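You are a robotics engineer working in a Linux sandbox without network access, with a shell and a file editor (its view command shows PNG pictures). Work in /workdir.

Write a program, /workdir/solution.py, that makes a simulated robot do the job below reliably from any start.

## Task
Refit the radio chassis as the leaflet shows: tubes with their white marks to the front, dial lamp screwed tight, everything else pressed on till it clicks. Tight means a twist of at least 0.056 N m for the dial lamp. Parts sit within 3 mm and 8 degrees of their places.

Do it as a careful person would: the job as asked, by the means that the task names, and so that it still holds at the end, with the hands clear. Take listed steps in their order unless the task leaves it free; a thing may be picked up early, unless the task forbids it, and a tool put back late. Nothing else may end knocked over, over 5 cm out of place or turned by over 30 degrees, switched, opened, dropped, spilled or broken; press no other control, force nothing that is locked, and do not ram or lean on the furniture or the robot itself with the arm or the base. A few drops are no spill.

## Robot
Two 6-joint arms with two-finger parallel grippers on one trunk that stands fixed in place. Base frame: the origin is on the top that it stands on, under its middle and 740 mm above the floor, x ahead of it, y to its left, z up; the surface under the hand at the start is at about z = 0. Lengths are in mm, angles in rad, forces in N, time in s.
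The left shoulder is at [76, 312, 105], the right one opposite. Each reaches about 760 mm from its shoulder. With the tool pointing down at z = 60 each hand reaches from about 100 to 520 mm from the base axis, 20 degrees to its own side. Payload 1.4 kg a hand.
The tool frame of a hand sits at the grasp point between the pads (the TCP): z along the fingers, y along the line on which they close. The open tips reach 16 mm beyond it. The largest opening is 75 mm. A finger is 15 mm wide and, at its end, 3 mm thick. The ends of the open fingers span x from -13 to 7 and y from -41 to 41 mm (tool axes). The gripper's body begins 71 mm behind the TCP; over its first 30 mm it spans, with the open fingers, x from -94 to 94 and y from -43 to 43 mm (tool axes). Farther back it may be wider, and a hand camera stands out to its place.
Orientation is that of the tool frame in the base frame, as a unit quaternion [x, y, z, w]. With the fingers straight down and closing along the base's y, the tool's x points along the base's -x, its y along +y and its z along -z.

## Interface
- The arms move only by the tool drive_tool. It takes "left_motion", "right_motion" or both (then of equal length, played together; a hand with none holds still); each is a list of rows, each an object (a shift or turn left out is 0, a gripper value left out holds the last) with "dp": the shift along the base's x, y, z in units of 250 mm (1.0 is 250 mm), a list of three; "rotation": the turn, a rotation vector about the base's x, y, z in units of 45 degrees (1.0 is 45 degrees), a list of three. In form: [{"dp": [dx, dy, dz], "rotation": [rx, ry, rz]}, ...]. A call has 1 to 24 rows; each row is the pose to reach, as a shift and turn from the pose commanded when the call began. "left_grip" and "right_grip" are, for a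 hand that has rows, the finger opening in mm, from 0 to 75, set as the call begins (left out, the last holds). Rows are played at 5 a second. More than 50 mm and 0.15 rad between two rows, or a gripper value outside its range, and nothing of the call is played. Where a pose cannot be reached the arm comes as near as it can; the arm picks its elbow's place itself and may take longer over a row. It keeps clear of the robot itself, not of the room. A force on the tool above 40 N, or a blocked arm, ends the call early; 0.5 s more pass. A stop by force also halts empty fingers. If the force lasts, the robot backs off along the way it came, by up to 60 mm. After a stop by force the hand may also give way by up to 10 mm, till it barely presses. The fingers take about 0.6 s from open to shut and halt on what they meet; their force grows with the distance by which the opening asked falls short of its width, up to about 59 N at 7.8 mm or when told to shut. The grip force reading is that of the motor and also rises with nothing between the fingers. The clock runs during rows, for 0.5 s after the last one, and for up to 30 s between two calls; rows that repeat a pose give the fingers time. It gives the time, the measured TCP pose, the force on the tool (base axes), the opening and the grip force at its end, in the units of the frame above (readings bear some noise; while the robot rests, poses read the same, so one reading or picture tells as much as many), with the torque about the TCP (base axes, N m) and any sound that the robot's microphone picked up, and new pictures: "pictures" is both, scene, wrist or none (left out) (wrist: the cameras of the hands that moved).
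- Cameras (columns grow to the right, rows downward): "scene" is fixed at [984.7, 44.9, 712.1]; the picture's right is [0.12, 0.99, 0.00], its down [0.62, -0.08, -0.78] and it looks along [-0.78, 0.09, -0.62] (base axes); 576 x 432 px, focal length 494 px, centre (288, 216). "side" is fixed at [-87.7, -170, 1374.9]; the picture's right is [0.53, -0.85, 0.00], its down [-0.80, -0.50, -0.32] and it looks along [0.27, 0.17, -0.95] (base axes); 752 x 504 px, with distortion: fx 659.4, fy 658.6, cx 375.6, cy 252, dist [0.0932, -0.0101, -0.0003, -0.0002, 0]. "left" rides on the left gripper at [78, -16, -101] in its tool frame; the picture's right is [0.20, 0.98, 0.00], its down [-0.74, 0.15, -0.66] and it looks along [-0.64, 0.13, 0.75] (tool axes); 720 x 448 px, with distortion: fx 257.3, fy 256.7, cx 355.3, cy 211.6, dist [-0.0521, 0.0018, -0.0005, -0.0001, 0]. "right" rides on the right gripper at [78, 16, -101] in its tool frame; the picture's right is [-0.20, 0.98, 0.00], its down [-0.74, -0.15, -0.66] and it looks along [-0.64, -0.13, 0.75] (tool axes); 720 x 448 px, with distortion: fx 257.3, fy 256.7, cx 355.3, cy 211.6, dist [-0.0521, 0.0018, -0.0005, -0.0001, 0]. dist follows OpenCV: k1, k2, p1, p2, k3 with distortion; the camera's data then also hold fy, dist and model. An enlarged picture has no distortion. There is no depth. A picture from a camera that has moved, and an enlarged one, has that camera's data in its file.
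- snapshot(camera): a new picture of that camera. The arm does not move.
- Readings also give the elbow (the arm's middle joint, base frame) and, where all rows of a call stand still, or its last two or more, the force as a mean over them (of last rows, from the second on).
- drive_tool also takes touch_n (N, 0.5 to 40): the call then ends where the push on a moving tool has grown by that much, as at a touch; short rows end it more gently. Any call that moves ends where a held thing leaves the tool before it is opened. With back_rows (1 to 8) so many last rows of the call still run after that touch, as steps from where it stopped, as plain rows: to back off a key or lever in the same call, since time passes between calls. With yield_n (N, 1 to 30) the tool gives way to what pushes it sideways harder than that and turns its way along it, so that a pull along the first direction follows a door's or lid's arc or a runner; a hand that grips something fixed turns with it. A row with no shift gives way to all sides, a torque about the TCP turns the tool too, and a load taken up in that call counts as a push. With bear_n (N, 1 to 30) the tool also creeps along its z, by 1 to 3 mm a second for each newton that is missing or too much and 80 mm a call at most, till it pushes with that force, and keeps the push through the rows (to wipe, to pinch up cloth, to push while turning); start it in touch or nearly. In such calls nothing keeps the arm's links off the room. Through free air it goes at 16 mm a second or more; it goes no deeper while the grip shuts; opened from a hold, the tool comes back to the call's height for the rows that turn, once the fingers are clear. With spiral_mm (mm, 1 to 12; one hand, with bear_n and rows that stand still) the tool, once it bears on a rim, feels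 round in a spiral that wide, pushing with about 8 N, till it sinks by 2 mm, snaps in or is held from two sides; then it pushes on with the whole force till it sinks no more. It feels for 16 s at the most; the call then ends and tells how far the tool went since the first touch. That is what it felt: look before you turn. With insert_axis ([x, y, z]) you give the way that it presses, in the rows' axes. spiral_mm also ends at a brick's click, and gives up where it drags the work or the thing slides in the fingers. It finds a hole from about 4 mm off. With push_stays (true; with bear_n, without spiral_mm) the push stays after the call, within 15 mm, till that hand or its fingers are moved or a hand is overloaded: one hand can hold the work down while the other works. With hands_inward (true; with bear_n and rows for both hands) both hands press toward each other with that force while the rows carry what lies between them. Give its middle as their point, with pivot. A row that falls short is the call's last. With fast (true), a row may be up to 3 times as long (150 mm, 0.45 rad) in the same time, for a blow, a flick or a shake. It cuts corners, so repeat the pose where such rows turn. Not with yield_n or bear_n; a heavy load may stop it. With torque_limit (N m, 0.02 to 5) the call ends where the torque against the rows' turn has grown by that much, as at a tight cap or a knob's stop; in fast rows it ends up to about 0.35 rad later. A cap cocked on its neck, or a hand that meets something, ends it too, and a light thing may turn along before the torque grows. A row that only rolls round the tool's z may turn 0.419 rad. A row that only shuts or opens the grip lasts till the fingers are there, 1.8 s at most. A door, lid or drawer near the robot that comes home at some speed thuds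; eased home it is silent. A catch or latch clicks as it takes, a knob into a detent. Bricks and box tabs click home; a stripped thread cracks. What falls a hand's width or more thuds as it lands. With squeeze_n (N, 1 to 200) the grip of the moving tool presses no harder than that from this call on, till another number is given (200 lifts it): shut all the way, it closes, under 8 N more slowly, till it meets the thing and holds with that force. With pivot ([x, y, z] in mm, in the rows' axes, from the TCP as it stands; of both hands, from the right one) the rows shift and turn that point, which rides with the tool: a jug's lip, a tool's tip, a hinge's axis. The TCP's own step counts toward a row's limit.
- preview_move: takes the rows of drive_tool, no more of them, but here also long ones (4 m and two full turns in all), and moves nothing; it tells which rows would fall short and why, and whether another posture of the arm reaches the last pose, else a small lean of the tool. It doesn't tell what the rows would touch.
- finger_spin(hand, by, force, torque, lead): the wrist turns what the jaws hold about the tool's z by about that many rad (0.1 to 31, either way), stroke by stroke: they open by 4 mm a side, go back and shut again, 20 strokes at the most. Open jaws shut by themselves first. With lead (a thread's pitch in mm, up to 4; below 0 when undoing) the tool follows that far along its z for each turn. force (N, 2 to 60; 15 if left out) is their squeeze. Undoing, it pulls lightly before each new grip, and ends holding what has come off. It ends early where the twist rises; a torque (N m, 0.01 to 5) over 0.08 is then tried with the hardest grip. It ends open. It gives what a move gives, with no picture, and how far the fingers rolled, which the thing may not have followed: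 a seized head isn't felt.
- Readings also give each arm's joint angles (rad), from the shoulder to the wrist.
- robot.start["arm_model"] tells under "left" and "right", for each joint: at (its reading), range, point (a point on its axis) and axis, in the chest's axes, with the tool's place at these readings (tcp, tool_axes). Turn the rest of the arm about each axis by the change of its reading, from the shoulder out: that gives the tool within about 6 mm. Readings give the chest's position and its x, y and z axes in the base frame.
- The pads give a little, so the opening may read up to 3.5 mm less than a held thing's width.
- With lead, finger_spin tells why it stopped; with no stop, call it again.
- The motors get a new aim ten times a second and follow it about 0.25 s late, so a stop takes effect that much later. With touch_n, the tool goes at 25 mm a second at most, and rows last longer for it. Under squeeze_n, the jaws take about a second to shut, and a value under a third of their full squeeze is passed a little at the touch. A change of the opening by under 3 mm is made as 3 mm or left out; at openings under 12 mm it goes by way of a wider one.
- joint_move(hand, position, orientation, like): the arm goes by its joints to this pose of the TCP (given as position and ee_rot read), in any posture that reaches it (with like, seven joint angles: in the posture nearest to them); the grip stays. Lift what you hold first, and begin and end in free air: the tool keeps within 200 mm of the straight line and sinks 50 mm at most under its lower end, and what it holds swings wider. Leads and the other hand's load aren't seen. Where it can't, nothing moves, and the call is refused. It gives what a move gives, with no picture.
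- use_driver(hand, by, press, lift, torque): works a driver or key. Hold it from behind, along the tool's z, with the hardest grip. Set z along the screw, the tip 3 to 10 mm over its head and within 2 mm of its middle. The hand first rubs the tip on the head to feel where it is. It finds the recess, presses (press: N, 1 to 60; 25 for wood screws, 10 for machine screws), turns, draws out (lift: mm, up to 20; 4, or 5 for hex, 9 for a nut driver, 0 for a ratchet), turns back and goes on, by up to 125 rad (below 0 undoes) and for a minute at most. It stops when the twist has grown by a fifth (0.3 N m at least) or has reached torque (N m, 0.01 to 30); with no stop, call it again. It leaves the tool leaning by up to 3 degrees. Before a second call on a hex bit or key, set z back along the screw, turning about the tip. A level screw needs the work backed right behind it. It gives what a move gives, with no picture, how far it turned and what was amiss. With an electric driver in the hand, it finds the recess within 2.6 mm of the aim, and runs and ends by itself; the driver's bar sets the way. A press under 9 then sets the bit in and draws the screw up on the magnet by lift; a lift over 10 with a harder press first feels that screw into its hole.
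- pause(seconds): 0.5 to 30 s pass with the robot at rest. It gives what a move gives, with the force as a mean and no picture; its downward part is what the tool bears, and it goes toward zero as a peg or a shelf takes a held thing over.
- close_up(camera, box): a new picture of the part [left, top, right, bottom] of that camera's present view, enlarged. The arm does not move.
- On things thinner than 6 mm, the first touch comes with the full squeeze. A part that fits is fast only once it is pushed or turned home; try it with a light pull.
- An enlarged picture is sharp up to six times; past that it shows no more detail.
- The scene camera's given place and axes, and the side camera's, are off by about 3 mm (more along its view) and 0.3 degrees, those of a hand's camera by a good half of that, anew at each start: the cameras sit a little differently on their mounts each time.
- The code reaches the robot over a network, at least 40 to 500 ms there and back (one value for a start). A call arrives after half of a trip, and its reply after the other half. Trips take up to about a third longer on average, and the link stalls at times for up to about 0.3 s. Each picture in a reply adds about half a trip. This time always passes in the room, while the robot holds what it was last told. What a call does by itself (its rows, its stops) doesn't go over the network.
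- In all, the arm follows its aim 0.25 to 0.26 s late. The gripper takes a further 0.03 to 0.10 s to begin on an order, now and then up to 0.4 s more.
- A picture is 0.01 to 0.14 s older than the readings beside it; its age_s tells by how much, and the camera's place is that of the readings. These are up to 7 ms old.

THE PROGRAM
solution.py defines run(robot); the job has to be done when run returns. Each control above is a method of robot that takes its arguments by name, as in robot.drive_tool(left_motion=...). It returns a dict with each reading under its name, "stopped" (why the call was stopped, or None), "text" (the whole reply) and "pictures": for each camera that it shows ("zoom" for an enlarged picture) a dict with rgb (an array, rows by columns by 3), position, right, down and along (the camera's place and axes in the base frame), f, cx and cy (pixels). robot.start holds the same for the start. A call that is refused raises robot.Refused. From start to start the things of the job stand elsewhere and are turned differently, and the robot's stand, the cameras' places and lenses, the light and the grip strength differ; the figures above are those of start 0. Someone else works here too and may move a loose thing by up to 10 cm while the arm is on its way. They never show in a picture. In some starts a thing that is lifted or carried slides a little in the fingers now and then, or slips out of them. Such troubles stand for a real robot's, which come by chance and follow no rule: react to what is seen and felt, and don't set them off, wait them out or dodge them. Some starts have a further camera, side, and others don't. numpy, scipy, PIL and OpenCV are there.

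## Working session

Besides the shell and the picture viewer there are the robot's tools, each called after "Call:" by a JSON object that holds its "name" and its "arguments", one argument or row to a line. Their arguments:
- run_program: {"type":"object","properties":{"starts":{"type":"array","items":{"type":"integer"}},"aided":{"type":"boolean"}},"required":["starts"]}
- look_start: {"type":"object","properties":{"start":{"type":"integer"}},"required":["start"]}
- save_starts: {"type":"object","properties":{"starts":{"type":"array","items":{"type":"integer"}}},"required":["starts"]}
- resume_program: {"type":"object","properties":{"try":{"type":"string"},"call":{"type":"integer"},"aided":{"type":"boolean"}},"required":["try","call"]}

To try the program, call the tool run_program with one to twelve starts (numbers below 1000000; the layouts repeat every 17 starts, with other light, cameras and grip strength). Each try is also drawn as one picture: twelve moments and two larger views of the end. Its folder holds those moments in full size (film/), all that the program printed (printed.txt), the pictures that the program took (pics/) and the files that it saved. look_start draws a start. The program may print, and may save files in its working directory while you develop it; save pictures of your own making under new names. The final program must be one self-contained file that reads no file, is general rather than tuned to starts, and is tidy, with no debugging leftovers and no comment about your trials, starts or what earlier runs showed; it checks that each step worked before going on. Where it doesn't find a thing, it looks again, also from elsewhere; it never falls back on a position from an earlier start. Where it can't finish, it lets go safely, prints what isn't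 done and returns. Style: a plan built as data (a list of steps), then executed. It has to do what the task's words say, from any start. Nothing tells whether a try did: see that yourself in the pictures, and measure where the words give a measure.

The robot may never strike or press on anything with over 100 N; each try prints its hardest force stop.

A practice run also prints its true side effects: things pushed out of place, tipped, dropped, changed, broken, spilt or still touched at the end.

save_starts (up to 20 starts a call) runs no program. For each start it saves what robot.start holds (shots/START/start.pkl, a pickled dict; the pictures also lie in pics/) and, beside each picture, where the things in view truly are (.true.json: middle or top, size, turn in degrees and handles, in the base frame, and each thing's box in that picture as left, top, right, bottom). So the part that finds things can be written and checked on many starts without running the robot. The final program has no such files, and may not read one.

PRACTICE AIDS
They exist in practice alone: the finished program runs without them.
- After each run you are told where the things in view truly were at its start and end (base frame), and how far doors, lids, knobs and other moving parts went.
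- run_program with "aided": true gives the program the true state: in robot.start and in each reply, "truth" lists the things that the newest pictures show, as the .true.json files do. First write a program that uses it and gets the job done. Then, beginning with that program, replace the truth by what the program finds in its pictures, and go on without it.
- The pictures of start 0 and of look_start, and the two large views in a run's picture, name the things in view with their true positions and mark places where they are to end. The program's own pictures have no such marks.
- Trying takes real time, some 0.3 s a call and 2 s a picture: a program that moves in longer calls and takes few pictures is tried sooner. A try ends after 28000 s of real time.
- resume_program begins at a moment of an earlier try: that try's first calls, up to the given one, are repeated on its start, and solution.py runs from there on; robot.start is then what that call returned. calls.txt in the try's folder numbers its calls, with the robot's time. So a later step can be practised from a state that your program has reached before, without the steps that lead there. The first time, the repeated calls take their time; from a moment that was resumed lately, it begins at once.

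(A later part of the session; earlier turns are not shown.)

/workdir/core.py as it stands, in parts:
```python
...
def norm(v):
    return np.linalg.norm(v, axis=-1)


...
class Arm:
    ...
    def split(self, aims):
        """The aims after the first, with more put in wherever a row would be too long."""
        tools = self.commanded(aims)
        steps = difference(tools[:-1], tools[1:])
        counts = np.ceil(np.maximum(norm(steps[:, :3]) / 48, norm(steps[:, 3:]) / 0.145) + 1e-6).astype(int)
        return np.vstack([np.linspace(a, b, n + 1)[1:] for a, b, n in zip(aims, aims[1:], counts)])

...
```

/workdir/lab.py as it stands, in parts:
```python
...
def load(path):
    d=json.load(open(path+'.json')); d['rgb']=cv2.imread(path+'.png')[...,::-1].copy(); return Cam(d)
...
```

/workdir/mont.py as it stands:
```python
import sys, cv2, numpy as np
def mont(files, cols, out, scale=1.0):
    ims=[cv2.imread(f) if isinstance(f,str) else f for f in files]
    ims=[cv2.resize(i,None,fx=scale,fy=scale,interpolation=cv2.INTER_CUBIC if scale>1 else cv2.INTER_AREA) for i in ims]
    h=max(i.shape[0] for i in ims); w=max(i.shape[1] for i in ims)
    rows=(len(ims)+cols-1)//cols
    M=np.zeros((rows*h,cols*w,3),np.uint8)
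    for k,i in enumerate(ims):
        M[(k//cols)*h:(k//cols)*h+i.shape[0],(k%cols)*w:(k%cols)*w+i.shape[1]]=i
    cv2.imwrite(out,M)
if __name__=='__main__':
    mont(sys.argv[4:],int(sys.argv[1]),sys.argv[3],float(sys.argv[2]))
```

```bash
cd /workdir && cat src/30_vision.py src/40_arm.py
```

```text
# ---------------------------------------------------------------- pictures

Fit = namedtuple("Fit", "move information quality count")
SIGHT_STEPS = np.geomspace(1.2, 260, 36)[:, None]


def camera_pose(picture):
    u, _, v = np.linalg.svd(stack(picture["right"], picture["down"], picture["along"]))
    return frame(picture["position"], u @ v)


def sample(image, uv):
    return cv2.remap(image, uv[..., 0].astype(np.float32), uv[..., 1].astype(np.float32), cv2.INTER_LINEAR)


class View:
    """A picture, the pose of its camera, and the part of it that the robot hides."""

    def __init__(self, picture, pose):
        self.pose, self.rgb = pose, picture["rgb"]
        self.focal = np.array([picture["f"], picture.get("fy", picture["f"])], float)
        self.centre = np.array([picture["cx"], picture["cy"]]) - 0.5
        self.lens = np.array(picture.get("dist", np.zeros(5)), float)
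        self.blind = np.zeros(self.rgb.shape[:2], np.uint8)
        tone = cv2.GaussianBlur(np.sqrt(self.rgb.astype(np.float32) / 255 + 0.03), (0, 0), 0.8)
        self.gradient = [cv2.Sobel(tone, cv2.CV_32F, *way) / 8 for way in ((1, 0), (0, 1))]
        self.maps = {}

    def pixels(self, local):
        x, y = np.moveaxis((local[..., :2] / np.maximum(local[..., 2:], 1e-3)).clip(-2.1, 2.1), -1, 0)
        k1, k2, p1, p2, k3 = self.lens
        r = x * x + y * y
        scale = 1 + r * (k1 + r * (k2 + r * k3))
        return np.stack([x * scale + 2 * p1 * x * y + p2 * (r + 2 * x * x),
                         y * scale + 2 * p2 * x * y + p1 * (r + 2 * y * y)], -1) * self.focal + self.centre

    def project(self, points):
        return self.pixels(apply(inverse(self.pose), points))

    def shows(self, points, uv=None):
        """Which points fall on the picture, clear of the robot."""
        uv = self.project(points) if uv is None else uv
        size = np.array(self.blind.shape[::-1])
        i = uv.astype(int).clip(0, size - 1)
        ahead = (points - origin(self.pose)) @ self.pose[:3, 2] > 15
        return ahead & ((uv > 3) & (uv < size - 4)).all(-1) & (self.blind[i[..., 1], i[..., 0]] == 0)

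    def sees(self, points, bodies):
        """Which points are shown and hidden by none of the bodies."""
        seen = self.shows(points)
        sight = origin(self.pose) - points[seen]
        steps = np.minimum(SIGHT_STEPS, norm(sight)[:, None, None])
        seen[seen] = distance_to(bodies, points[seen, None] + unit(sight)[:, None] * steps).min(1) > -0.45
        return seen

    def hide(self, hulls, margin=5):
        """Leave the convex hulls of these point sets out of every measurement."""
        mask = np.zeros_like(self.blind)
        for points in hulls:
            local = apply(inverse(self.pose), points)
            local = local[local[:, 2] > 2]
            if len(local) > 2:
                hull = cv2.convexHull((local[:, :2] / local[:, 2:]).astype(np.float32))[:, 0]
                outline = np.linspace(hull, np.roll(hull, -1, 0), 12, axis=1).reshape(-1, 2)
                cv2.fillPoly(mask, [self.pixels(stack(*outline.T, 1)).astype(np.int32)], 1)
        self.blind |= cv2.dilate(mask, np.ones((2 * margin + 1,) * 2, np.uint8))

    def normals(self, points, tangents):
        uv = self.project(points)
        along = unit(self.project(points + 0.2 * tangents) - uv)
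        return uv, along[..., ::-1] * (-1, 1)

    def edge_maps(self, blur):
        """For eight directions, how much more edge there is at each pixel than around it."""
        if blur not in self.maps:
            (gx, gy), maps = self.gradient, []
            for a in np.arange(8) * np.pi / 8:
                c, s = np.float32(np.cos(a)), np.float32(np.sin(a))
                edge = np.maximum(norm(gx * c + gy * s) - norm(gy * c - gx * s), 0) ** 2
                edge = cv2.dilate(edge / (edge + 0.03 ** 2), np.ones((3, 3)))
                maps.append(cv2.GaussianBlur(edge, (0, 0), blur) - cv2.GaussianBlur(edge, (0, 0), 6 + 2 * blur))
            self.maps[blur] = np.array(maps, np.float16)
        return self.maps[blur]

    def edge_peaks(self, uv, normal, reach):
        """Places and strengths of the edges met along each normal."""
        along = np.arange(-reach, reach + 0.25, 0.5)
        gx, gy = (sample(g, uv[:, None] + normal[:, None] * along[:, None]) for g in self.gradient)
        c, s = normal[:, 0, None, None], normal[:, 1, None, None]
        edge = np.maximum(norm(gx * c + gy * s) - norm(gy * c - gx * s), 0)
        before, here, after = edge[:, :-2], edge[:, 1:-1], edge[:, 2:]
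        peak = (here >= before) & (here > after)
        place = along[1:-1] + peak * 0.25 * (before - after) / np.minimum(before + after - 2 * here, -1e-9)
        return place, peak * here ** 2 / (here ** 2 + 0.025 ** 2)


def edge_scores(view, shape, poses, blur=1.2, thin=1):
    """For each pose, the sum of the edge evidence on the shape's outline and the number of points shown."""
    maps, totals, counts = view.edge_maps(blur), [], []
    size = np.array(view.blind.shape[::-1])
    for batch in np.array_split(poses, 1 + len(poses) * (len(shape.creases) + len(shape.walls)) // (thin * 100000)):
        points, tangents, facing = shape.edges(origin(inverse(batch) @ view.pose), thin)
        points = apply(batch, points)
        uv, normal = view.normals(points, rotate(batch, tangents))
        shown = facing & view.shows(points, uv)
        i = np.rint(uv).astype(int).clip(0, size - 1)
        way = np.rint(np.arctan2(normal[..., 1], normal[..., 0]) * 8 / np.pi).astype(int) % 8
        totals.append((maps[way, i[..., 1], i[..., 0]] * shown).sum(-1, dtype=float))
        counts.append(shown.sum(-1))
    return np.concatenate(totals), np.concatenate(counts)


def register(views, bodies, others, about, prior, widths=(4, 2.5, 1.5, 1, 0.8)):
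    """The small joint motion of the bodies that lays their edges on those of the views.

    The prior is the information matrix of that motion about the given point.
    """
    def edges(view, move):
        found = []
        for body in bodies:
            pose = move @ body.pose
            points, tangents, facing = body.shape.edges(origin(inverse(pose) @ view.pose))
            found.append((apply(pose, points), rotate(pose, tangents), facing))
        return [np.concatenate(column) for column in zip(*found)]

    move, total, visible = np.eye(4), np.zeros(6), []
    for view in views:
        points, _, facing = edges(view, move)
        facing[facing] = view.sees(points[facing], [*bodies, *others])
        visible.append(facing)
    for width in widths:
        rows = []
        for view, seen in zip(views, visible):
            points, tangents, facing = edges(view, move)
            keep = seen & facing & view.shows(points)
            if keep.any():
                points = points[keep]
                uv, normal = view.normals(points, tangents[keep])
                slope = stack(*[((view.project(points + 0.01 * e) - uv) * normal).sum(1) * 100 for e in np.eye(3)])
                rows.append((np.c_[slope, np.cross(points - about, slope)],
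                             *view.edge_peaks(uv, normal, 3 * width + 1)))
        if not rows:
            return Fit(np.eye(4), np.zeros((6, 6)), 0.0, 0)
        jacobian, place, strength = (np.vstack(column) for column in zip(*rows))
        step = np.zeros(6)
        for _ in range(6):
            belief = strength * np.exp(-0.5 * ((place - (jacobian @ step)[:, None]) / width) ** 2)
            support = belief.sum(1)
            aim = (belief * place).sum(1) / (support + 1e-9)
            weight = support / (support + 0.15)
            weighted = jacobian.T * weight / (2 * width) ** 2
            information = weighted @ jacobian
            step = np.linalg.solve(information + prior, weighted @ aim - prior @ total)
        move, total = motion(step, about) @ move, total + step
    return Fit(move, information, weight.mean(), len(weight))


def certainty(*deviations):
    return np.diag(1 / np.square(np.array(deviations, float)))
# ---------------------------------------------------------------- arm geometry

SIDES = {"left": 1, "right": -1}
HAND_DOWN = np.diag([-1.0, 1, -1, 1])
FLANGE_TO_TCP = shift(44, 0, 166.25)
JOINT_LOW = np.array([-2.58, -1.536, -1.536, -3.107, -1.536, -2.059])
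JOINT_HIGH = np.array([2.58, 2.059, 1.483, -0.035, 1.536, 2.059])
STIFFNESS = np.array([80, 80, 80, 10, 10, 10.0])  # N m / rad
JOINT_AXES = [(2, 1), (1, 1), (1, 1), (1, 1), (0, -1), (2, -1)]  # column of each link frame, and sign


def link_frames(q):
    """The frames of the six links and of the tool, from the foot of the arm at shoulder height."""
    q = np.moveaxis(q, -1, 0)
    steps = [turn("z", q[0]), shift(x=20) @ turn("y", q[1]), shift(z=264) @ turn("y", q[2]),
             shift(245, 0, 60) @ turn("y", q[3]), shift(z=-74) @ turn("x", -q[4]), turn("z", -q[5]),
             HAND_DOWN @ FLANGE_TO_TCP]
    for i in range(1, 7):
        steps[i] = steps[i - 1] @ steps[i]
    return steps


def joint_axes(frames):
    return np.stack([sign * f[..., :3, column] for f, (column, sign) in zip(frames, JOINT_AXES)], -2)


def jacobian(q, point):
    """How a point that rides with the tool moves with each joint; the point is in the tool's frame."""
    frames = link_frames(q)
    at = origin(frames[6] @ shift(*np.moveaxis(point, -1, 0)))
    return np.cross(joint_axes(frames), at[..., None, :] - np.stack([origin(f) for f in frames[:6]], -2))


def solve_joints(tool):
    """The elbow-up joint angles for a tool pose, and whether the arm is long enough."""
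    wrist = tool @ inverse(FLANGE_TO_TCP) @ HAND_DOWN
    x, y, z = np.moveaxis(origin(wrist), -1, 0)
    swing = np.arctan2(y, x)
    wrist = turn("z", -swing) @ wrist
    tilt, pitch = np.arcsin(wrist[..., 1, 2].clip(-1, 1)), np.arctan2(wrist[..., 0, 2], wrist[..., 2, 2])
    roll = -heading(turn("x", tilt) @ turn("y", -pitch) @ wrist)
    out, up, forearm = np.hypot(x, y) - 20 + 74 * np.sin(pitch), z + 74 * np.cos(pitch), np.hypot(245, 60)
    cosine = (out ** 2 + up ** 2 - 264 ** 2 - forearm ** 2) / (2 * 264 * forearm)
    bend = np.arccos(cosine.clip(-1, 1))
    shoulder = np.arctan2(out, up) - np.arctan2(forearm * np.sin(bend), 264 + forearm * np.cos(bend))
    elbow = bend - np.arctan2(245, 60)
    return stack(swing, shoulder, elbow, pitch - shoulder - elbow, tilt, roll), cosine < 0.93


def joint_room(q):
    return np.minimum(q - JOINT_LOW, JOINT_HIGH - q).min(-1)


def gravity_torques(q):
    frames = link_frames(q)
    joints, axes = [origin(f) for f in frames], joint_axes(frames)
    masses = [(1, 1.2, (joints[1] + joints[2]) / 2), (2, 0.9, (joints[2] + joints[3]) / 2),
              (3, 0.45, (joints[3] + joints[4]) / 2), (4, 0.4, joints[4]),
              (5, 0.6, joints[4] + 70 * frames[6][..., :3, 2])]
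    return stack(*[sum(9.81e-3 * mass * (np.cross(at - joints[j], (0, 0, -1)) * axes[..., j, :]).sum(-1)
                       for link, mass, at in masses if link >= j) for j in range(6)])


class ArmModel:
    """Where the tool and its camera truly are for given motor readings, learnt from pictures.

    The terms: joint offsets, bending under load, backlash, the arm's foot, the camera's mount.
    """

    USUAL = np.r_[np.zeros(6), 0.0005, 0.0007, 0.0007, 0.005, 0.009, 0.006,
                  0.0025, 0.0015, 0.0015, 0.001, 0.001, 0.0013, np.zeros(12)]
    SPREAD = np.r_[np.full(6, 0.03), 0.0003, 0.0005, 0.0007, 0.002, 0.004, 0.004, np.full(6, 0.001),
                   np.full(3, 6.0), np.full(3, 0.02), np.full(3, 1.7), np.full(3, 0.003)]

    def __init__(self, side, mount):
        self.foot, self.mount = shift(60, 300 * SIDES[side], 105), mount
        self.terms, self.fixes = self.USUAL.copy(), []
        self.covariance = np.diag(self.SPREAD ** 2)

    def base(self, terms):
        return self.foot @ motion(terms[..., 18:24], np.zeros(3))

    @staticmethod
    def joint_errors(q, strain, terms):
        load = gravity_torques(q) + strain
        return terms[..., :6] + terms[..., 6:12] * load + terms[..., 12:18] * np.tanh(load / 0.1)

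    def tool(self, q, strain=0, terms=None):
        terms = self.terms if terms is None else terms
        return self.base(terms) @ link_frames(q + self.joint_errors(q, strain, terms))[6]

    def camera_mount(self, terms=None):
        return self.mount @ motion((self.terms if terms is None else terms)[..., 24:], np.zeros(3))

    def joints(self, tool, strain=0):
        """The readings at which the tool truly has this pose, and their room to the joint limits."""
        true, reached = solve_joints(inverse(self.base(self.terms)) @ tool)
        q = true - self.joint_errors(true, strain, self.terms)
        return q, np.where(reached, np.minimum(joint_room(q), joint_room(true)), -1)

    def linearised(self, q, strain):
        """The camera poses at these readings and how they change with each term."""
        terms = (self.terms + np.vstack([0 * self.SPREAD, 0.01 * np.diag(self.SPREAD)]))[:, None]
        cameras = self.tool(q, strain, terms) @ self.camera_mount(terms)
        return cameras[0], np.moveaxis(difference(cameras[0], cameras[1:]), 0, -1) * 100 / self.SPREAD

    def noise(self, camera):
        """The covariance of what the model cannot explain of a camera pose."""
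        lever = np.eye(6)
        lever[:3, 3:] = np.cross(np.eye(3), origin(camera) - origin(camera @ inverse(self.mount))).T
        return lever @ np.diag([0.5 ** 2] * 3 + [0.002 ** 2] * 3) @ lever.T

    def uncertainty(self, q, strain):
        cameras, slopes = self.linearised(q[None], strain[None])
        return slopes[0] @ self.covariance @ slopes[0].T + self.noise(cameras[0])

    def learn(self, q, strain, camera, information):
        weight = np.linalg.inv(np.linalg.inv(information + certainty(*[50] * 3, *[0.3] * 3)) + self.noise(camera))
        self.fixes.append((q, strain, camera, weight))
        q, strain, seen, weight = (np.array(column) for column in zip(*self.fixes))
        for round_ in range(3):
            cameras, slopes = self.linearised(q, strain)
            miss = difference(cameras, seen)
            trust = 1 / (1 + np.einsum("ni,nij,nj->n", miss, weight, miss) / 25)
            trust[-1] = trust[-1] if round_ else 1.0
            weighted = np.swapaxes(slopes, 1, 2) @ (weight * trust[:, None, None])
            self.covariance = np.linalg.inv((weighted @ slopes).sum(0) + certainty(*self.SPREAD))
            self.terms = self.terms + self.covariance @ (
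                (weighted @ miss[..., None]).sum(0)[:, 0] + (self.USUAL - self.terms) / self.SPREAD ** 2)


# ---------------------------------------------------------------- hand geometry (tool frame)

# Cuts through a finger: z, least x, inner and outer y beyond the half opening.
FINGER = np.array([(16, -5, 0, 3), (-7, -25, 0, 7.5), (-27, -43, 1, 14), (-47, -70, 2, 26), (-63, -97, 2, 28)])
FINGER_EDGE = 7.0


def box_points(low, high, step):
    points = stack(*grid(*[np.linspace(a, b, 2 + int((b - a) / step)) for a, b in zip(low, high)]))
    return points[(np.isclose(points, low) | np.isclose(points, high)).any(-1)]


def finger_points(opening):
    points = []
    for z in (16, 12, 7, 1, -7, -17, -27, -37, -47, -55, -63):
        back, inner, outer = (np.interp(-z, -FINGER[:, 0], column) for column in FINGER.T[1:])
        x, y, sign = grid(np.linspace(back, FINGER_EDGE, 2 + int((FINGER_EDGE - back) / (9 - z / 4))),
                          (inner, outer), (-1, 1))
        points.append(stack(x, sign * (opening / 2 + y), z))
    return np.vstack(points)


def palm_points(side):
    y = -16 * SIDES[side]
    return np.vstack([box_points((-97, -43, -87), (5, 43, -64), 16),
                      box_points((-73, -28, -190), (-17, 28, -95), 30),
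                      box_points((-17, y - 8, -126), (66, y + 8, -108), 20),
                      box_points((64, y - 19, -125), (102, y + 19, -87), 20)])


def hand_hulls(opening):
    """Convex pieces that cover what the hand's own camera sees of the hand."""
    fingers = [np.array([(x, sign * (opening / 2 + y), z + 1) for z, back, inner, outer in FINGER
                         for x in (back, FINGER_EDGE + 1) for y in (inner, outer)]) for sign in (1, -1)]
    half = max(45, opening / 2 + 28)
    return fingers + [stack(*grid((-97, 7), (-half, half), (-62, -88))),
                      stack(*grid((-75, -12), (-32, 32), (-80, -170)))]
```

```bash
cd /workdir && cat src/50_motion.py dev.py solution.py build.py
```

```text
# ---------------------------------------------------------------- moving an arm

FAST, BRISK, SLOW = 1.0, 0.4, 0.12  # shares of the longest row
ROW_SHIFT, ROW_TURN = 40.0, 0.115
LAG = np.array([0.45, 1.1, 0.78, 0.82, 0.62, 0.48]) * DEG  # by which friction holds each joint back


class Link:
    """The robot and its latest readings."""

    def __init__(self, robot):
        self.robot, self.reply = robot, robot.start

    def call(self, control, **arguments):
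        reply = getattr(self.robot, control)(**arguments)
        self.reply = {**self.reply, **reply}
        return reply


class Arm:
    def __init__(self, link, side):
        self.link, self.side = link, side
        self.aim = self.q
        foot = shift(60, 300 * SIDES[side], 105)
        camera = camera_pose(link.reply["pictures"][side])
        self.model = ArmModel(side, inverse(foot @ link_frames(self.q)[6]) @ camera)
        self.lead = np.array([-LAG, LAG])
        self.trim = np.eye(4)
        self.palm = palm_points(side)

    def read(self, name):
        return np.array(self.link.reply[f"{self.side}_{name}"], float)

    @property
    def q(self):
        q = self.read("joint angles")[[0, 1, 3, 4, 5, 6]] - np.array([0, 0, 1, 1, 1, 0]) * np.pi / 2
        return q * (-1, 1, 1, 1, -1, -1) if self.side == "left" else q

    @property
    def opening(self):
        return float(self.read("grip_width"))

    @property
    def slack(self):
        return np.tanh((self.q - self.aim) / (0.3 * LAG))

    @property
    def tool(self):
        return self.trim @ self.model.tool(self.q, self.slack)

    def joints(self, tool):
        return self.model.joints(inverse(self.trim) @ tool, self.slack)[0]

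    def commanded(self, q):
        return self.model.foot @ link_frames(q)[6]

    def play(self, aims, grip=None, **options):
        """Send joint aims as rows of the tool's pose."""
        for first in range(0, len(aims), 24):
            batch = aims[first:first + 24]
            steps = difference(self.commanded(self.aim), self.commanded(batch))
            arguments = {f"{self.side}_motion": [
                {"dp": (step[:3] / 250).tolist(), "rotation": (step[3:] / (45 * DEG)).tolist()} for step in steps]}
            if grip is not None:
                arguments[f"{self.side}_grip"] = float(grip)
            reply = self.link.call("drive_tool", **arguments, **options)
            self.aim = batch[-1]
            if reply["stopped"]:
                self.aim = self.q
                break
        return reply

    def paced(self, path, pace):
        """Points of a dense joint path, one for each row, starting and ending gently."""
        tools = self.commanded(path)
        steps = difference(tools[:-1], tools[1:])
        cost = np.maximum(norm(steps[:, :3]) / ROW_SHIFT, norm(steps[:, 3:]) / ROW_TURN) / pace
        done = np.r_[0, np.cumsum(cost + 1e-9)]
        ramp = np.ones(int(np.ceil(done[-1] + (1 if pace > BRISK else 0))))
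        ramp[[0, -1]] = 0.5 if pace > BRISK else 1
        marks = np.cumsum(ramp) / ramp.sum() * done[-1]
        return stack(*[np.interp(marks, done, column) for column in path.T])

    def follow(self, path, pace, hold=1, **options):
        """Move along a dense joint path, aiming ahead of it by what friction takes."""
        rows = self.paced(path, pace)
        speed = np.diff(np.vstack([path[:1], rows]), axis=0)
        way = np.clip(speed / (0.03 * DEG), -1, 1)
        aims = rows + self.lead.mean(0) + way * (self.lead[1] - self.lead[0]) / 2
        aims = np.vstack([self.aim, aims.clip(JOINT_LOW + 0.005, JOINT_HIGH - 0.005)])
        reply = self.play(np.vstack([self.split(aims)] + [aims[-1]] * hold), **options)
        return reply

    def split(self, aims):
        """The aims after the first, with more put in wherever a row would be too long."""
        tools = self.commanded(aims)
        steps = difference(tools[:-1], tools[1:])
        counts = np.ceil(np.maximum(norm(steps[:, :3]) / 48, norm(steps[:, 3:]) / 0.145) + 1e-6).astype(int)
        return np.vstack([np.linspace(a, b, n + 1)[1:] for a, b, n in zip(aims, aims[1:], counts)])

    def line(self, tool, pace=BRISK, **options):
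        return self.follow(self.joints(blend(self.tool, tool, np.linspace(0, 1, 20))), pace, **options)

    def swing(self, q, **options):
        return self.follow(np.linspace(self.q, q, 60), FAST, **options)

    def grip(self, opening, rows=1, **options):
        return self.play(np.array([self.aim] * rows), grip=opening, **options)
"""Development helpers on top of core.py"""
from core import *
import pickle, json, glob, time
from mont import mont
np.set_printoptions(precision=2,suppress=True,linewidth=170)
def read_joints(side,st):
    q=np.array(st[side+'_joint angles'],float)[[0,1,3,4,5,6]]
    if side=='left': q[0]*=-1; q[5]*=-1; q[4]=np.pi-q[4]
    return q-np.array([0,0,np.pi/2,np.pi/2,np.pi/2,0])
def loadpic(f):
    d=json.load(open(f+'.json')); d['rgb']=cv2.imread(f+'.png')[...,::-1].copy(); return d
def draw(view,bodies,others=(),k=1,col=(0,255,0),im=None):
    if im is None: im=cv2.resize(view.rgb[...,::-1],None,fx=k,fy=k,interpolation=cv2.INTER_CUBIC)
    for b in bodies:
        P,T,f=b.shape.edges(origin(inverse(b.pose)@view.pose)); P=apply(b.pose,P[f]); P=P[view.sees(P,[*bodies,*others])]
        for u in view.project(P): cv2.circle(im,tuple(((u+.5)*k*16-8).astype(int)),14,col,-1,cv2.LINE_AA,4)
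    return im
def crop(im,view,pt,half,k=1):
    u=(view.project(np.array(pt,float))+.5)*k
    return cv2.warpAffine(im,np.array([[1,0,half-u[0]],[0,1,half-u[1]]],float),(2*half,2*half))
def hand(x,y,z,yaw=0,pitch=0,roll=0): return shift(x,y,z)@turn('z',yaw*DEG)@turn('y',-pitch*DEG)@turn('x',roll*DEG)@HAND_DOWN
def grasp(h,pitch=0,spin=0,dx=0): return shift(z=h)@turn('z',spin*DEG)@turn('y',-pitch*DEG)@HAND_DOWN@shift(x=dx)
class DevLink(Link):
    def __init__(s,robot): super().__init__(robot); s.n=0; s.log=[]; s.arms={}
    def call(s,control,**k):
        r=super().call(control,**k); s.n+=1
        s.log.append(dict(n=s.n,control=control,args=k,text=r['text'],state={x:v for x,v in s.reply.items() if x not in('pictures','arm_model','text')}))
        return r
class X:
    "aided experiments"
    def __init__(s,robot,board,chassis=None):
        s.link=DevLink(robot); s.arms={a:Arm(s.link,a) for a in SIDES}; s.views=[]; s.moves=[]
        s.board=Body(board_shape(),board); s.chassis=Body(chassis_shape(),board@shift(12) if chassis is None else chassis); s.fixed=[s.board,s.chassis]; s.parts=[]
    def save(s): pickle.dump(dict(log=s.link.log,views=s.views,moves=s.moves),open('log.pkl','wb'))
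    def look(s,arm,held=None,tag=''):
        pic=s.link.call('snapshot',camera=arm.side)['pictures'][arm.side]; M=arm.model; q,sl=arm.q,arm.slack; before=arm.tool
        tool=M.tool(q,sl); v=View(pic,tool@M.camera_mount()); v.hide([apply(tool,h) for h in hand_hulls(arm.opening)])
        others=[p for p in s.parts]
        if held: held[0].pose=tool@inverse(held[1])
        C=M.uncertainty(q,sl); sd=np.sqrt(np.diag(C)); eye=origin(v.pose)
        if sd[3:].max()>.012:
            a,b,r=grid(np.linspace(-.12,.12,25),np.linspace(-.12,.12,25),np.linspace(-.06,.06,5))
            mv=motion(np.c_[0*a,0*a,0*a,rotate(v.pose,stack(a,b,r))],eye)
            sc=sum(edge_scores(v,B.shape,mv@B.pose,1.5,3)[0] for B in s.fixed); v.pose=inverse(mv[sc.argmax()])@v.pose
            f=register([v],s.fixed,others,eye,certainty(10,10,10,.06,.06,.06),(6,4,2.5,1.5,1,.8))
        else: f=register([v],s.fixed,others,eye,np.linalg.inv(C*9),(6,4,2.5,1.5,1,.8))
        v.pose=inverse(f.move)@v.pose; M.learn(q,sl,v.pose,f.information)
        arm.trim=v.pose@inverse(M.tool(q,sl)@M.camera_mount()); d=difference(before,arm.tool)
        print(s.link.n,'look',tag,'q%.2f n%d'%(f.quality,f.count),d[:3],d[3:]/DEG)
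        s.views.append(dict(n=s.link.n,side=arm.side,pic=pic,pose=v.pose,tool=arm.tool,opening=arm.opening,tag=tag,parts=[(p.kind,p.pose.copy()) for p in s.parts],q=q,aim=arm.aim,chassis=s.chassis.pose,board=s.board.pose,truth=s.link.reply.get('truth')))
        return v
    def part(s,kind,pose):
        b=Body(PART_SHAPES[kind],pose); b.kind=kind; s.parts.append(b); return b
    def fit(s,v,p,sd=(2,2,2,.04,.04,.001),tag=''):
        c=apply(p.pose,np.array([0,0,p.shape.high[2]/2])); f=register([v],[p],s.fixed+[o for o in s.parts if o is not p],c,certainty(*sd),(3,2,1.5,1,.8))
        d=difference(p.pose,f.move@p.pose); p.pose=f.move@p.pose; print('   fit',tag,p.kind,'q%.2f n%d'%(f.quality,f.count),d[:3],d[3:]/DEG); return f
    def goto(s,arm,T,tries=3,tol=1.2,pace=BRISK,tip=(0,0,0)):
        for i in range(tries):
            q0=arm.q; arm.line(T,pace if i==0 else SLOW); s.moves.append((arm.side,q0,arm.joints(T),arm.aim,arm.q))
            d=difference(T@shift(*tip),arm.tool@shift(*tip))
            print(s.link.n,'  goto',d[:3],d[3:]/DEG,'lag',(arm.aim-arm.q)/DEG)
            if norm(d[:2])<tol: break
    def say(s,r,tag=''):
        keep=[l for l in r['text'].split('\n') if l.strip() and not any(l.startswith(k) for k in('left_','right_','chest','clock'))]
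        print(s.link.n,tag,'t%.1f'%r['clock'],'|',' | '.join(keep)[:600])
    def state(s,arm,tag=''):
        print('   ',tag,'tcp',origin(arm.tool),'F',arm.read('ft_force'),'T',arm.read('ft_torque'),'w',arm.opening,arm.read('gripper_force'))
    def truth(s,name):
        print('    truth',[(t['centre'],t['yaw'],t['tilt'],t['foot_top_z']) for t in s.link.reply.get('truth',[]) if name in t['name']])
    def sync(s,arm,T):
        q=arm.joints(T); C=arm.commanded(q)
        r=s.link.call('joint_move',hand=arm.side,position=origin(C).tolist(),orientation=Rotation.from_matrix(C[:3,:3]).as_quat().tolist()); arm.aim=q
        print(s.link.n,'  sync t%.1f'%r['clock'],'lag',(arm.aim-arm.q)/DEG)
    def calibrate(s,arm,poses):
        arm.line(shift(z=50)@arm.tool)
        for P in poses:
            q,room=arm.model.joints(P); assert room>0.02,(P,room)
            arm.swing(q,hold=2); s.look(arm)
LEFT13=[hand(380,250,200,-10,25),hand(380,100,200,-30,30),hand(330,130,170,-80,20,10),hand(360,200,180,30,15,-20),hand(400,330,200,0,30,-15),hand(300,200,150,-20,0)]
def review(e):
    v=View(e['pic'],e['pose']); v.hide([apply(e['tool'],h) for h in hand_hulls(e['opening'])])
    W=[Body(BOARD,e['board']),Body(CHASSIS,e['chassis'])]; P=[Body(PART_SHAPES[k],p) for k,p in e['parts']]
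    for b,(k,p) in zip(P,e['parts']): b.kind=k
    return v,W,P
BOARD,CHASSIS=board_shape(),chassis_shape()
STIFF=np.array([80,80,80,10,10,10.])*1000
def jac(arm,point,q=None):
    fr=link_frames(arm.q if q is None else q); ax=joint_axes(fr); P=np.array([origin(f) for f in fr[:6]])+origin(arm.model.foot)
    return np.vstack([np.cross(ax,point-P).T,ax.T])
def trim(x,a,G,target,n=5,tol=.5,show=True):
    "lateral error of the part's tip taken out by j1, j4, j5"
    for i in range(n+1):
        tip=origin(a.tool@inverse(G)); e=(target-tip)[:2]
        if show: print('      trim',-e,'z %.1f'%tip[2])
        if norm(e)<tol or i==n: break
        J=jac(a,tip)[:2]*[1,0,0,1,1,0]; dq=np.linalg.lstsq(J,e,rcond=None)[0]
        big=np.abs(dq)*norm(J.T)>.2; aim=a.q+a.lead.mean(0)+big*(dq+np.sign(dq)*(a.lead[1]-a.lead[0])/2)
        a.play(np.array([aim]*2))
def force(a,q,F,point): return q+jac(a,point,q)[:3].T@np.array(F,float)/STIFF
import sys,os; sys.path.insert(0,'/workdir')
from dev import *
def run(robot):
    x=X(robot,shift(340,30))
    try: (go if os.getcwd().endswith('13') else ident)(x)
    finally: x.save()
def ident(x):
    a=x.arms['left']; x.calibrate(a,LEFT13[:3]); rng=np.random.default_rng(0)
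    a.swing(a.joints(hand(330,170,140,-5,10))); a.grip(0); D=[]
    for j in (3,4,0,2,1):
        for i in range(16):
            d=rng.choice([-1,1])*rng.choice([.1,.2,.3,.5])*DEG; q0=a.q; aim=q0.copy(); aim[j]+=d+np.sign(d)*LAG[j]
            a.play(np.array([aim]*2)); D.append((j,d,a.q-q0)); print(j,'%.1f'%(d/DEG),(a.q-q0)/DEG)
    for T in (hand(300,195,66,-20,0),hand(290,120,66,-40,35)):
        a.swing(a.joints(shift(z=70)@T)); x.goto(a,T,2); x.look(a); q=a.q; tip=apply(a.tool,np.array([0,0,16.]))
        for F in ((0,0,-10),(0,0,-20),(0,0,-30),(6,0,-30),(-6,0,-30),(0,6,-30),(0,-6,-30),(0,0,-20),(0,0,-10),(0,0,0)):
            aim=force(a,q,F,tip); r=a.play(np.vstack([np.linspace(a.aim,aim,4)[1:],[aim]*3])); x.state(a,str(F)); print('        dq',(a.q-q)/DEG,'lag',(a.aim-a.q)/DEG,r['stopped'])
            x.moves.append(('force',a.q,a.aim,a.read('ft_force'),a.read('ft_torque')))
        a.line(shift(z=70)@T)
def go(x):
    a=x.arms['left']; B=x.board.pose; C=x.chassis.pose
    a.lead=np.array([[-.42,-1.3,-1.3,-.7,-.6,-.5],[.42,1.05,.95,.8,.6,.5]])*DEG
    tubes=[x.part(k,B@shift(*at,12)@turn('z',yw*DEG)) for k,at,yw in (('black',(0,305),10),('black',(0,370),-25),('small',(75,240),-15),('small',(75,305),20),('large',(75,370),0))]
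    x.calibrate(a,LEFT13)
    p=tubes[0]; G=grasp(56,0,-5); T=p.pose@G
    a.swing(a.joints(shift(z=75)@T)); x.goto(a,shift(z=45)@T,1); a.grip(45); v=x.look(a)
    x.goto(a,T); v=x.look(a)
    a.grip(0,squeeze_n=30); x.state(a); v=x.look(a); G=inverse(p.pose)@a.tool; print('G',G[:3])
    x.goto(a,shift(z=75)@a.tool,1); v=x.look(a,(p,G)); x.truth('black'); print(apply(a.tool@inverse(G),np.array([0,0,32.])))
    seat=C@shift(-24,140,49)
    a.line(shift(z=35)@seat@G)
    def rel(tag):
        P=a.tool@inverse(G); d=difference(seat,P); t=[t for t in x.link.reply['truth'] if 'black' in t['name'] and t['centre'][1]<250]
        print('  ',tag,d[:3],d[3:]/DEG,'F',a.read('ft_force'),'truth-est',t and (np.array(t[0]['centre'])-apply(P,np.array([0,0,32.])),t[0]['tilt'],t[0]['yaw']))
    for dx,dy,yw in ((0,0,0),(1.5,0,0),(-1.5,0,0),(0,1.5,0),(0,-1.5,0),(3,0,0),(0,-3,0),(0,0,8),(0,0,16),(0,0,0)):
        print('=====',dx,dy,yw); S=seat@shift(dx,dy)@turn('z',yw*DEG)
        a.line(shift(z=24)@S@G); a.line(shift(z=15)@S@G,SLOW); v=x.look(a,(p,G))
        tip=origin(a.tool@inverse(G)); J=jac(a,tip); drift=J[:3,1]/J[2,1]*(60-tip[2])
        trim(x,a,G,origin(S)-drift); rel('hover')
        q=a.q; tip=origin(a.tool@inverse(G)); aim=q+a.lead.mean(0); aim[1]=q[1]+a.lead[1,1]+(56-tip[2])/J[2,1]
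        r=a.play(np.vstack([np.linspace(a.aim,aim,4)[1:],[aim]*2])); rel('land')
        q=a.q; tip=origin(a.tool@inverse(G))
        for F in (10,20,30) if dx==dy==0 else (10,):
            P=a.tool@inverse(G); goal=shift(z=-3)@a.tool; aim=force(a,a.joints(goal),(0,0,-F),origin(P))
            r=a.play(np.vstack([np.linspace(a.aim,aim,4)[1:],[aim]*3])); rel('F%d'%F)
            if 'sound' in r['text'] or 'click' in r['text']: x.say(r)
        v=x.look(a,(p,G)); rel('seen')
        if dx==dy==yw==0:
            try: x.link.call('close_up',camera='scene',box=[170,170,330,290])
            except Exception as e: print(e)
        for F in (0,10,20,30):
            P=a.tool@inverse(G)
            if origin(P)[2]>60: break
            aim=force(a,a.joints(shift(z=6)@a.tool),(0,0,F),origin(P)); r=a.play(np.vstack([np.linspace(a.aim,aim,4)[1:],[aim]*2])); rel('pull%d'%F)
            if 'sound' in r['text'] or 'click' in r['text']: x.say(r)
        a.line(shift(z=30)@S@G)
import glob,sys
parts=[open(f).read().strip('\n') for f in sorted(glob.glob('/workdir/src/*.py'))]
txt='\n\n\n'.join(parts)+'\n'
open('/workdir/core.py','w').write(txt)
if len(sys.argv)>1: open('/workdir/solution.py','w').write(txt)
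```

View /workdir/start0/pics/000_scene.png

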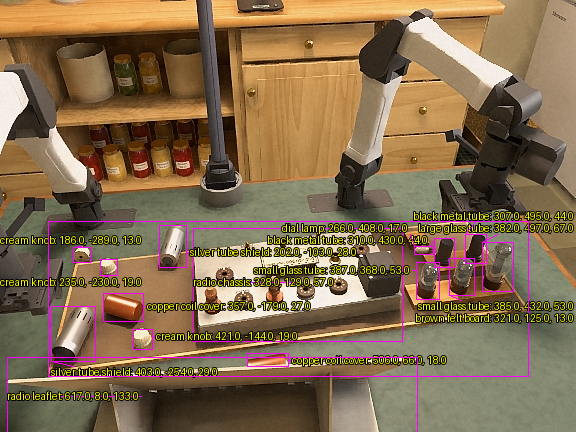

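```bash
cd /workdir && ls shots shots/13 shots/13/pics v pics; cat shots/13/pics/000_scene.true.json | head -c 5000; cat mont.py
```

```text
pics:

shots:
0
1
10
100
1000
1002
1003
101
102
103
11
12
13
14
16
17
18
2
3
4
5
54321
54322
54323
54324
6
7
777777
777778
777779
777780
8
9

shots/13:
pics
start.pkl

shots/13/pics:
000_left.json
000_left.png
000_left.true.json
000_right.json
000_right.png
000_right.true.json
000_scene.json
000_scene.png
000_scene.true.json
000_side.json
000_side.png
000_side.true.json

v:
a.png
b.png
c.png
g.pkl
left.png
m1.png
m2.png
poses.pkl
right.png
{"time_s": 0.0, "things": [{"name": "radio chassis", "centre": [352.0, 30.0, 57.0], "size": [360.0, 190.0, 96.0], "yaw": -90.0, "tilt": 0, "foot_top_z": [9.0, 105.0], "box": [189, 150, 301, 283]}, {"name": "large glass tube", "centre": [415.0, 400.0, 67.0], "size": [44.0, 44.0, 110.0], "yaw": -90.0, "tilt": 0, "foot_top_z": [12.0, 122.0], "box": [183, 112, 200, 147]}, {"name": "small glass tube", "centre": [415.0, 335.0, 53.0], "size": [32.0, 32.0, 83.0], "yaw": -70.0, "tilt": 0, "foot_top_z": [12.0, 95.0], "box": [201, 131, 214, 157]}, {"name": "small glass tube", "centre": [415.0, 270.0, 53.0], "size": [32.0, 32.0, 83.0], "yaw": -105.0, "tilt": 0, "foot_top_z": [12.0, 95.0], "box": [217, 142, 229, 168]}, {"name": "black metal tube", "centre": [340.0, 400.0, 44.0], "size": [32.0, 32.0, 64.0], "yaw": -115.0, "tilt": 0, "foot_top_z": [12.0, 76.0], "box": [164, 137, 178, 158]}, {"name": "black metal tube", "centre": [340.0, 335.0, 44.0], "size": [32.0, 32.0, 64.0], "yaw": -80.0, "tilt": 0, "foot_top_z": [12.0, 76.0], "box": [179, 147, 192, 169]}, {"name": "silver tube shield", "centre": [477.0, -192.0, 27.0], "size": [40.0, 40.0, 89.0], "yaw": 52.0, "tilt": 79, "foot_top_z": [-5.0, 60.0], "box": [353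, 231, 391, 256]}, {"name": "silver tube shield", "centre": [252.0, -400.0, 27.0], "size": [40.0, 40.0, 89.0], "yaw": -139.0, "tilt": 101, "foot_top_z": [-6.0, 60.0], "box": [354, 335, 402, 378]}, {"name": "copper coil cover", "centre": [482.0, -262.0, 24.0], "size": [37.0, 37.0, 62.0], "yaw": -28.0, "tilt": 107, "foot_top_z": [-7.0, 55.0], "box": [384, 247, 406, 272]}, {"name": "copper coil cover", "centre": [440.0, -367.0, 27.0], "size": [37.0, 37.0, 62.0], "yaw": -2.0, "tilt": 89, "foot_top_z": [4.0, 50.0], "box": [408, 281, 441, 310]}, {"name": "cream knob", "centre": [337.0, -213.0, 19.0], "size": [30.0, 30.0, 20.0], "yaw": -174.0, "tilt": 0, "foot_top_z": [9.0, 30.0], "box": [330, 276, 344, 291]}, {"name": "cream knob", "centre": [148.0, -248.0, 10.0], "size": [30.0, 30.0, 20.0], "yaw": 149.0, "tilt": 0, "foot_top_z": [0.0, 21.0]}, {"name": "cream knob", "centre": [199.0, -336.0, 15.0], "size": [30.0, 30.0, 20.0], "yaw": -128.0, "tilt": 23, "foot_top_z": [-2.0, 33.0], "box": [328, 349, 344, 365]}, {"name": "dial lamp", "centre": [265.0, 310.0, 33.0], "size": [17.0, 17.0, 41.0], "yaw": -90.0, "tilt": 0, "foot_top_z": [12.0, 53.0], "box": [164, 173, 171, 184]}, {"name": "brown felt board", "centre": [340.0, 30.0, 13.0], "size": [840.0, 260.0, 25.0], "yaw": -90.0, "tilt": 0, "foot_top_z": [0.0, 25.0], "box": [122, 133, 429, 374]}, {"name": "radio leaflet", "centre": [625.0, 20.0, 133.0], "size": [420.0, 193.0, 265.0], "yaw": -89.0, "tilt": 0, "foot_top_z": [0.0, 265.0], "box": [265, 54, 442, 235]}]}import sys, cv2, numpy as np
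def mont(files, cols, out, scale=1.0):
    ims=[cv2.imread(f) if isinstance(f,str) else f for f in files]
    ims=[cv2.resize(i,None,fx=scale,fy=scale,interpolation=cv2.INTER_CUBIC if scale>1 else cv2.INTER_AREA) for i in ims]
    h=max(i.shape[0] for i in ims); w=max(i.shape[1] for i in ims)
    rows=(len(ims)+cols-1)//cols
    M=np.zeros((rows*h,cols*w,3),np.uint8)
    for k,i in enumerate(ims):
        M[(k//cols)*h:(k//cols)*h+i.shape[0],(k%cols)*w:(k%cols)*w+i.shape[1]]=i
    cv2.imwrite(out,M)
if __name__=='__main__':
    mont(sys.argv[4:],int(sys.argv[1]),sys.argv[3],float(sys.argv[2]))
```

```bash
cd /workdir && cat > truth.py <<'EOF'
import json,glob,numpy as np
def layout_truth(L):
    out=[]
    for d in glob.glob('/workdir/shots/*'):
        if int(d.split('/')[-1])%17!=L: continue
        for f in glob.glob(d+'/pics/*.true.json'):
            for t in json.load(open(f))['things']:
                if not any(o['name']==t['name'] and np.linalg.norm(np.subtract(o['centre'],t['centre']))<12 for o in out): out.append(t)
    return out
if __name__=='__main__':
    for L in range(17):
        T=layout_truth(L); print('L',L,len(T),[int(d.split('/')[-1]) for d in glob.glob('/workdir/shots/*') if int(d.split('/')[-1])%17==L])
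        for key in ('board','chassis','leaflet','lamp','shield','cover','knob'):
            print('   ',key,[(*map(int,t['centre']),int(t['yaw']),t['tilt']) for t in T if key in t['name']])
EOF
python3 truth.py
```

```text
L 0 16 [102, 17, 1003, 0]
    board [(321, 125, 13, -88, 0)]
    chassis [(329, 128, 57, -86, 0)]
    leaflet [(617, 8, 133, -93, 0)]
    lamp [(266, 408, 17, 30, 85)]
    shield [(202, -103, 28, 85, 89), (403, -254, 29, 79, 90)]
    cover [(506, 66, 18, 6, 90), (357, -179, 27, -25, 90)]
    knob [(421, -144, 19, -178, 0), (186, -289, 13, 97, 94), (235, -230, 19, 77, 0)]
L 1 16 [103, 18, 1]
    board [(347, 127, 13, -89, 0)]
    chassis [(359, 128, 57, -89, 0)]
    leaflet [(608, 92, 133, -88, 0)]
    lamp [(269, 406, 33, -89, 0)]
    shield [(474, -249, 28, 48, 91), (350, -278, 29, 52, 90)]
    cover [(229, 16, 27, -76, 89), (339, -117, 27, 103, 90)]
    knob [(432, -181, 19, 109, 0), (263, -214, 19, 42, 0), (122, -188, 10, 159, 0)]
L 2 16 [2]
    board [(355, 138, 13, -91, 0)]
    chassis [(367, 138, 57, -91, 0)]
    leaflet [(618, 159, 133, -93, 0)]
    lamp [(287, 420, 33, -91, 0)]
    shield [(375, -220, 29, 108, 90), (450, -273, 28, 150, 90)]
    cover [(425, -94, 27, 126, 90), (225, -81, 27, 69, 89)]
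    knob [(273, -274, 19, 101, 0), (170, -181, 10, 56, 0), (237, -208, 19, 177, 0)]
L 3 15 [3]
    board [(340, 130, 13, -90, 0)]
    chassis [(352, 130, 57, -90, 0)]
    leaflet []
    lamp [(265, 410, 33, -90, 0)]
    shield [(346, -98, 29, -1, 90), (598, -127, 20, -177, 90)]
    cover [(398, -268, 27, -45, 90), (296, -213, 27, -39, 90)]
    knob [(200, -98, 16, -153, 27), (259, -278, 19, 46, 0), (215, -200, 19, -133, 0)]
L 4 15 [4]
    board [(290, 130, 13, -90, 0)]
    chassis [(301, 131, 57, -90, 0)]
    leaflet []
    lamp [(215, 410, 33, -90, 0)]
    shield [(428, -83, 27, 50, 101), (346, -270, 29, -16, 89)]
    cover [(421, -224, 27, 135, 90), (358, -95, 27, 39, 90)]
    knob [(190, -120, 19, 160, 0), (186, -253, 19, 86, 0), (78, -150, 10, 4, 0)]
L 5 16 [5]
    board [(342, 41, 13, -93, 0)]
    chassis [(354, 40, 57, -93, 0)]
    leaflet [(621, 7, 133, -92, 0)]
    lamp [(282, 324, 33, -93, 0)]
    shield [(443, -264, 29, -167, 90), (438, -348, 28, -115, 90)]
    cover [(331, -340, 27, -164, 90), (336, -208, 27, 143, 90)]
    knob [(231, -178, 19, -126, 0), (217, -257, 19, -159, 0), (205, -380, 17, 153, 33)]
L 6 16 [6, 54321]
    board [(352, 84, 13, -89, 0)]
    chassis [(364, 84, 57, -89, 0)]
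    leaflet [(615, 103, 133, -91, 0)]
    lamp [(272, 362, 33, -89, 0)]
    shield [(239, -43, 28, 18, 90), (354, -245, 29, -126, 90)]
    cover [(500, -207, 24, 54, 106), (285, -186, 27, -151, 90)]
    knob [(403, -292, 19, 131, 0), (234, -291, 19, -146, 0), (239, -197, 19, 105, 0)]
L 7 16 [54322, 7]
    board [(343, 34, 13, -91, 0)]
    chassis [(355, 34, 57, -91, 0)]
    leaflet [(620, -21, 133, -91, 0)]
    lamp [(273, 315, 33, -91, 0)]
    shield [(386, -379, 28, 2, 89), (453, -299, 29, 50, 91)]
    cover [(345, -209, 27, 113, 90), (203, -396, 24, -138, 79)]
    knob [(349, -307, 19, 101, 0), (199, -263, 16, -11, 29), (261, -330, 19, -91, 0)]
L 8 16 [8, 54323]
    board [(340, -70, 13, -90, 0)]
    chassis [(352, -70, 57, -90, 0)]
    leaflet [(608, -23, 133, -88, 0)]
    lamp [(265, 210, 33, -90, 0)]
    shield [(605, -403, 20, 24, 90), (219, -241, 29, 27, 90)]
    cover [(308, -511, 18, -81, 90), (461, -322, 27, 23, 91)]
    knob [(281, -290, 19, 38, 0), (202, -389, 16, 110, 33), (130, -437, 10, 0, 0)]
L 9 15 [9, 54324]
    board [(338, 102, 13, -90, 0)]
    chassis [(350, 102, 57, -90, 0)]
    leaflet []
    lamp [(262, 382, 33, -90, 0)]
    shield [(211, 64, 29, -97, 90), (457, -126, 29, 175, 90)]
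    cover [(403, -150, 27, 3, 90), (418, -297, 27, 25, 90)]
    knob [(286, -213, 19, 30, 0), (254, -313, 19, 77, 0), (202, -229, 17, 39, 32)]
L 10 16 [777777, 10]
    board [(345, 149, 13, -90, 0)]
    chassis [(357, 150, 57, -90, 0)]
    leaflet [(611, 93, 133, -89, 0)]
    lamp [(302, 436, 17, -158, 85)]
    shield [(473, -249, 28, -108, 89), (278, -96, 29, -56, 90)]
    cover [(214, -66, 27, -107, 89), (368, -220, 27, 119, 90)]
    knob [(203, 209, 15, 124, 22), (135, -209, 10, 26, 0), (243, -215, 19, -19, 0)]
L 11 16 [11, 777778]
    board [(349, 100, 13, -90, 0)]
    chassis [(361, 100, 57, -90, 0)]
    leaflet [(613, 152, 133, -87, 0)]
    lamp [(302, 360, 17, -142, 84)]
    shield [(475, -137, 28, 77, 91), (265, -126, 29, 145, 90)]
    cover [(428, -263, 27, 102, 90), (221, 37, 27, 64, 89)]
    knob [(351, -133, 19, -139, 0), (149, -241, 10, -8, 0), (118, -180, 10, 61, 0)]
L 12 16 [777779, 12]
    board [(290, 180, 13, -90, 0)]
    chassis [(302, 180, 57, -90, 0)]
    leaflet [(572, 110, 133, -90, 0)]
    lamp [(215, 460, 33, -90, 0)]
    shield [(170, -32, 29, 146, 90), (305, -215, 29, -77, 90)]
    cover [(163, 53, 27, 17, 89), (374, -86, 27, 23, 90)]
    knob [(273, -44, 19, -126, 0), (213, -212, 19, 170, 0), (59, -142, 10, -119, 0)]
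L 13 16 [13, 777780]
    board [(340, 30, 13, -90, 0)]
    chassis [(352, 30, 57, -90, 0)]
    leaflet [(625, 20, 133, -89, 0)]
    lamp [(265, 310, 33, -90, 0)]
    shield [(477, -192, 27, 52, 79), (252, -400, 27, -139, 101)]
    cover [(482, -262, 24, -28, 107), (440, -367, 27, -2, 89)]
    knob [(337, -213, 19, -174, 0), (148, -248, 10, 149, 0), (199, -336, 15, -128, 23)]
L 14 16 [1000, 14]
    board [(340, 180, 13, -90, 0)]
    chassis [(352, 180, 57, -90, 0)]
    leaflet [(611, 233, 133, -90, 0)]
    lamp [(265, 460, 33, -90, 0)]
    shield [(375, -251, 27, -40, 80), (300, -137, 29, 150, 90)]
    cover [(398, -132, 27, 134, 90), (455, -192, 27, 59, 89)]
    knob [(211, 150, 19, -11, 0), (131, -120, 10, 154, 0), (265, -185, 19, -90, 0)]
L 15 15 [100]
    board [(340, 230, 13, -90, 0)]
    chassis [(352, 230, 57, -90, 0)]
    leaflet []
    lamp [(265, 510, 33, -90, 0)]
    shield [(473, -112, 28, 49, 103), (433, -40, 29, -7, 90)]
    cover [(332, -110, 27, -155, 90), (440, -173, 27, 157, 91)]
    knob [(269, -30, 19, 119, 0), (110, -149, 10, -124, 0), (232, -148, 19, -84, 0)]
L 16 16 [1002, 16, 101]
    board [(357, 42, 13, -90, 0)]
    chassis [(369, 42, 57, -90, 0)]
    leaflet [(612, -31, 133, -88, 0)]
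    lamp [(281, 322, 33, -90, 0)]
    shield [(422, -210, 29, 30, 90), (452, -348, 29, 16, 91)]
    cover [(344, -210, 27, -26, 90), (260, -199, 27, 84, 90)]
    knob [(384, -357, 19, 69, 0), (148, -280, 10, -6, 0), (203, -373, 10, 32, 0)]
```

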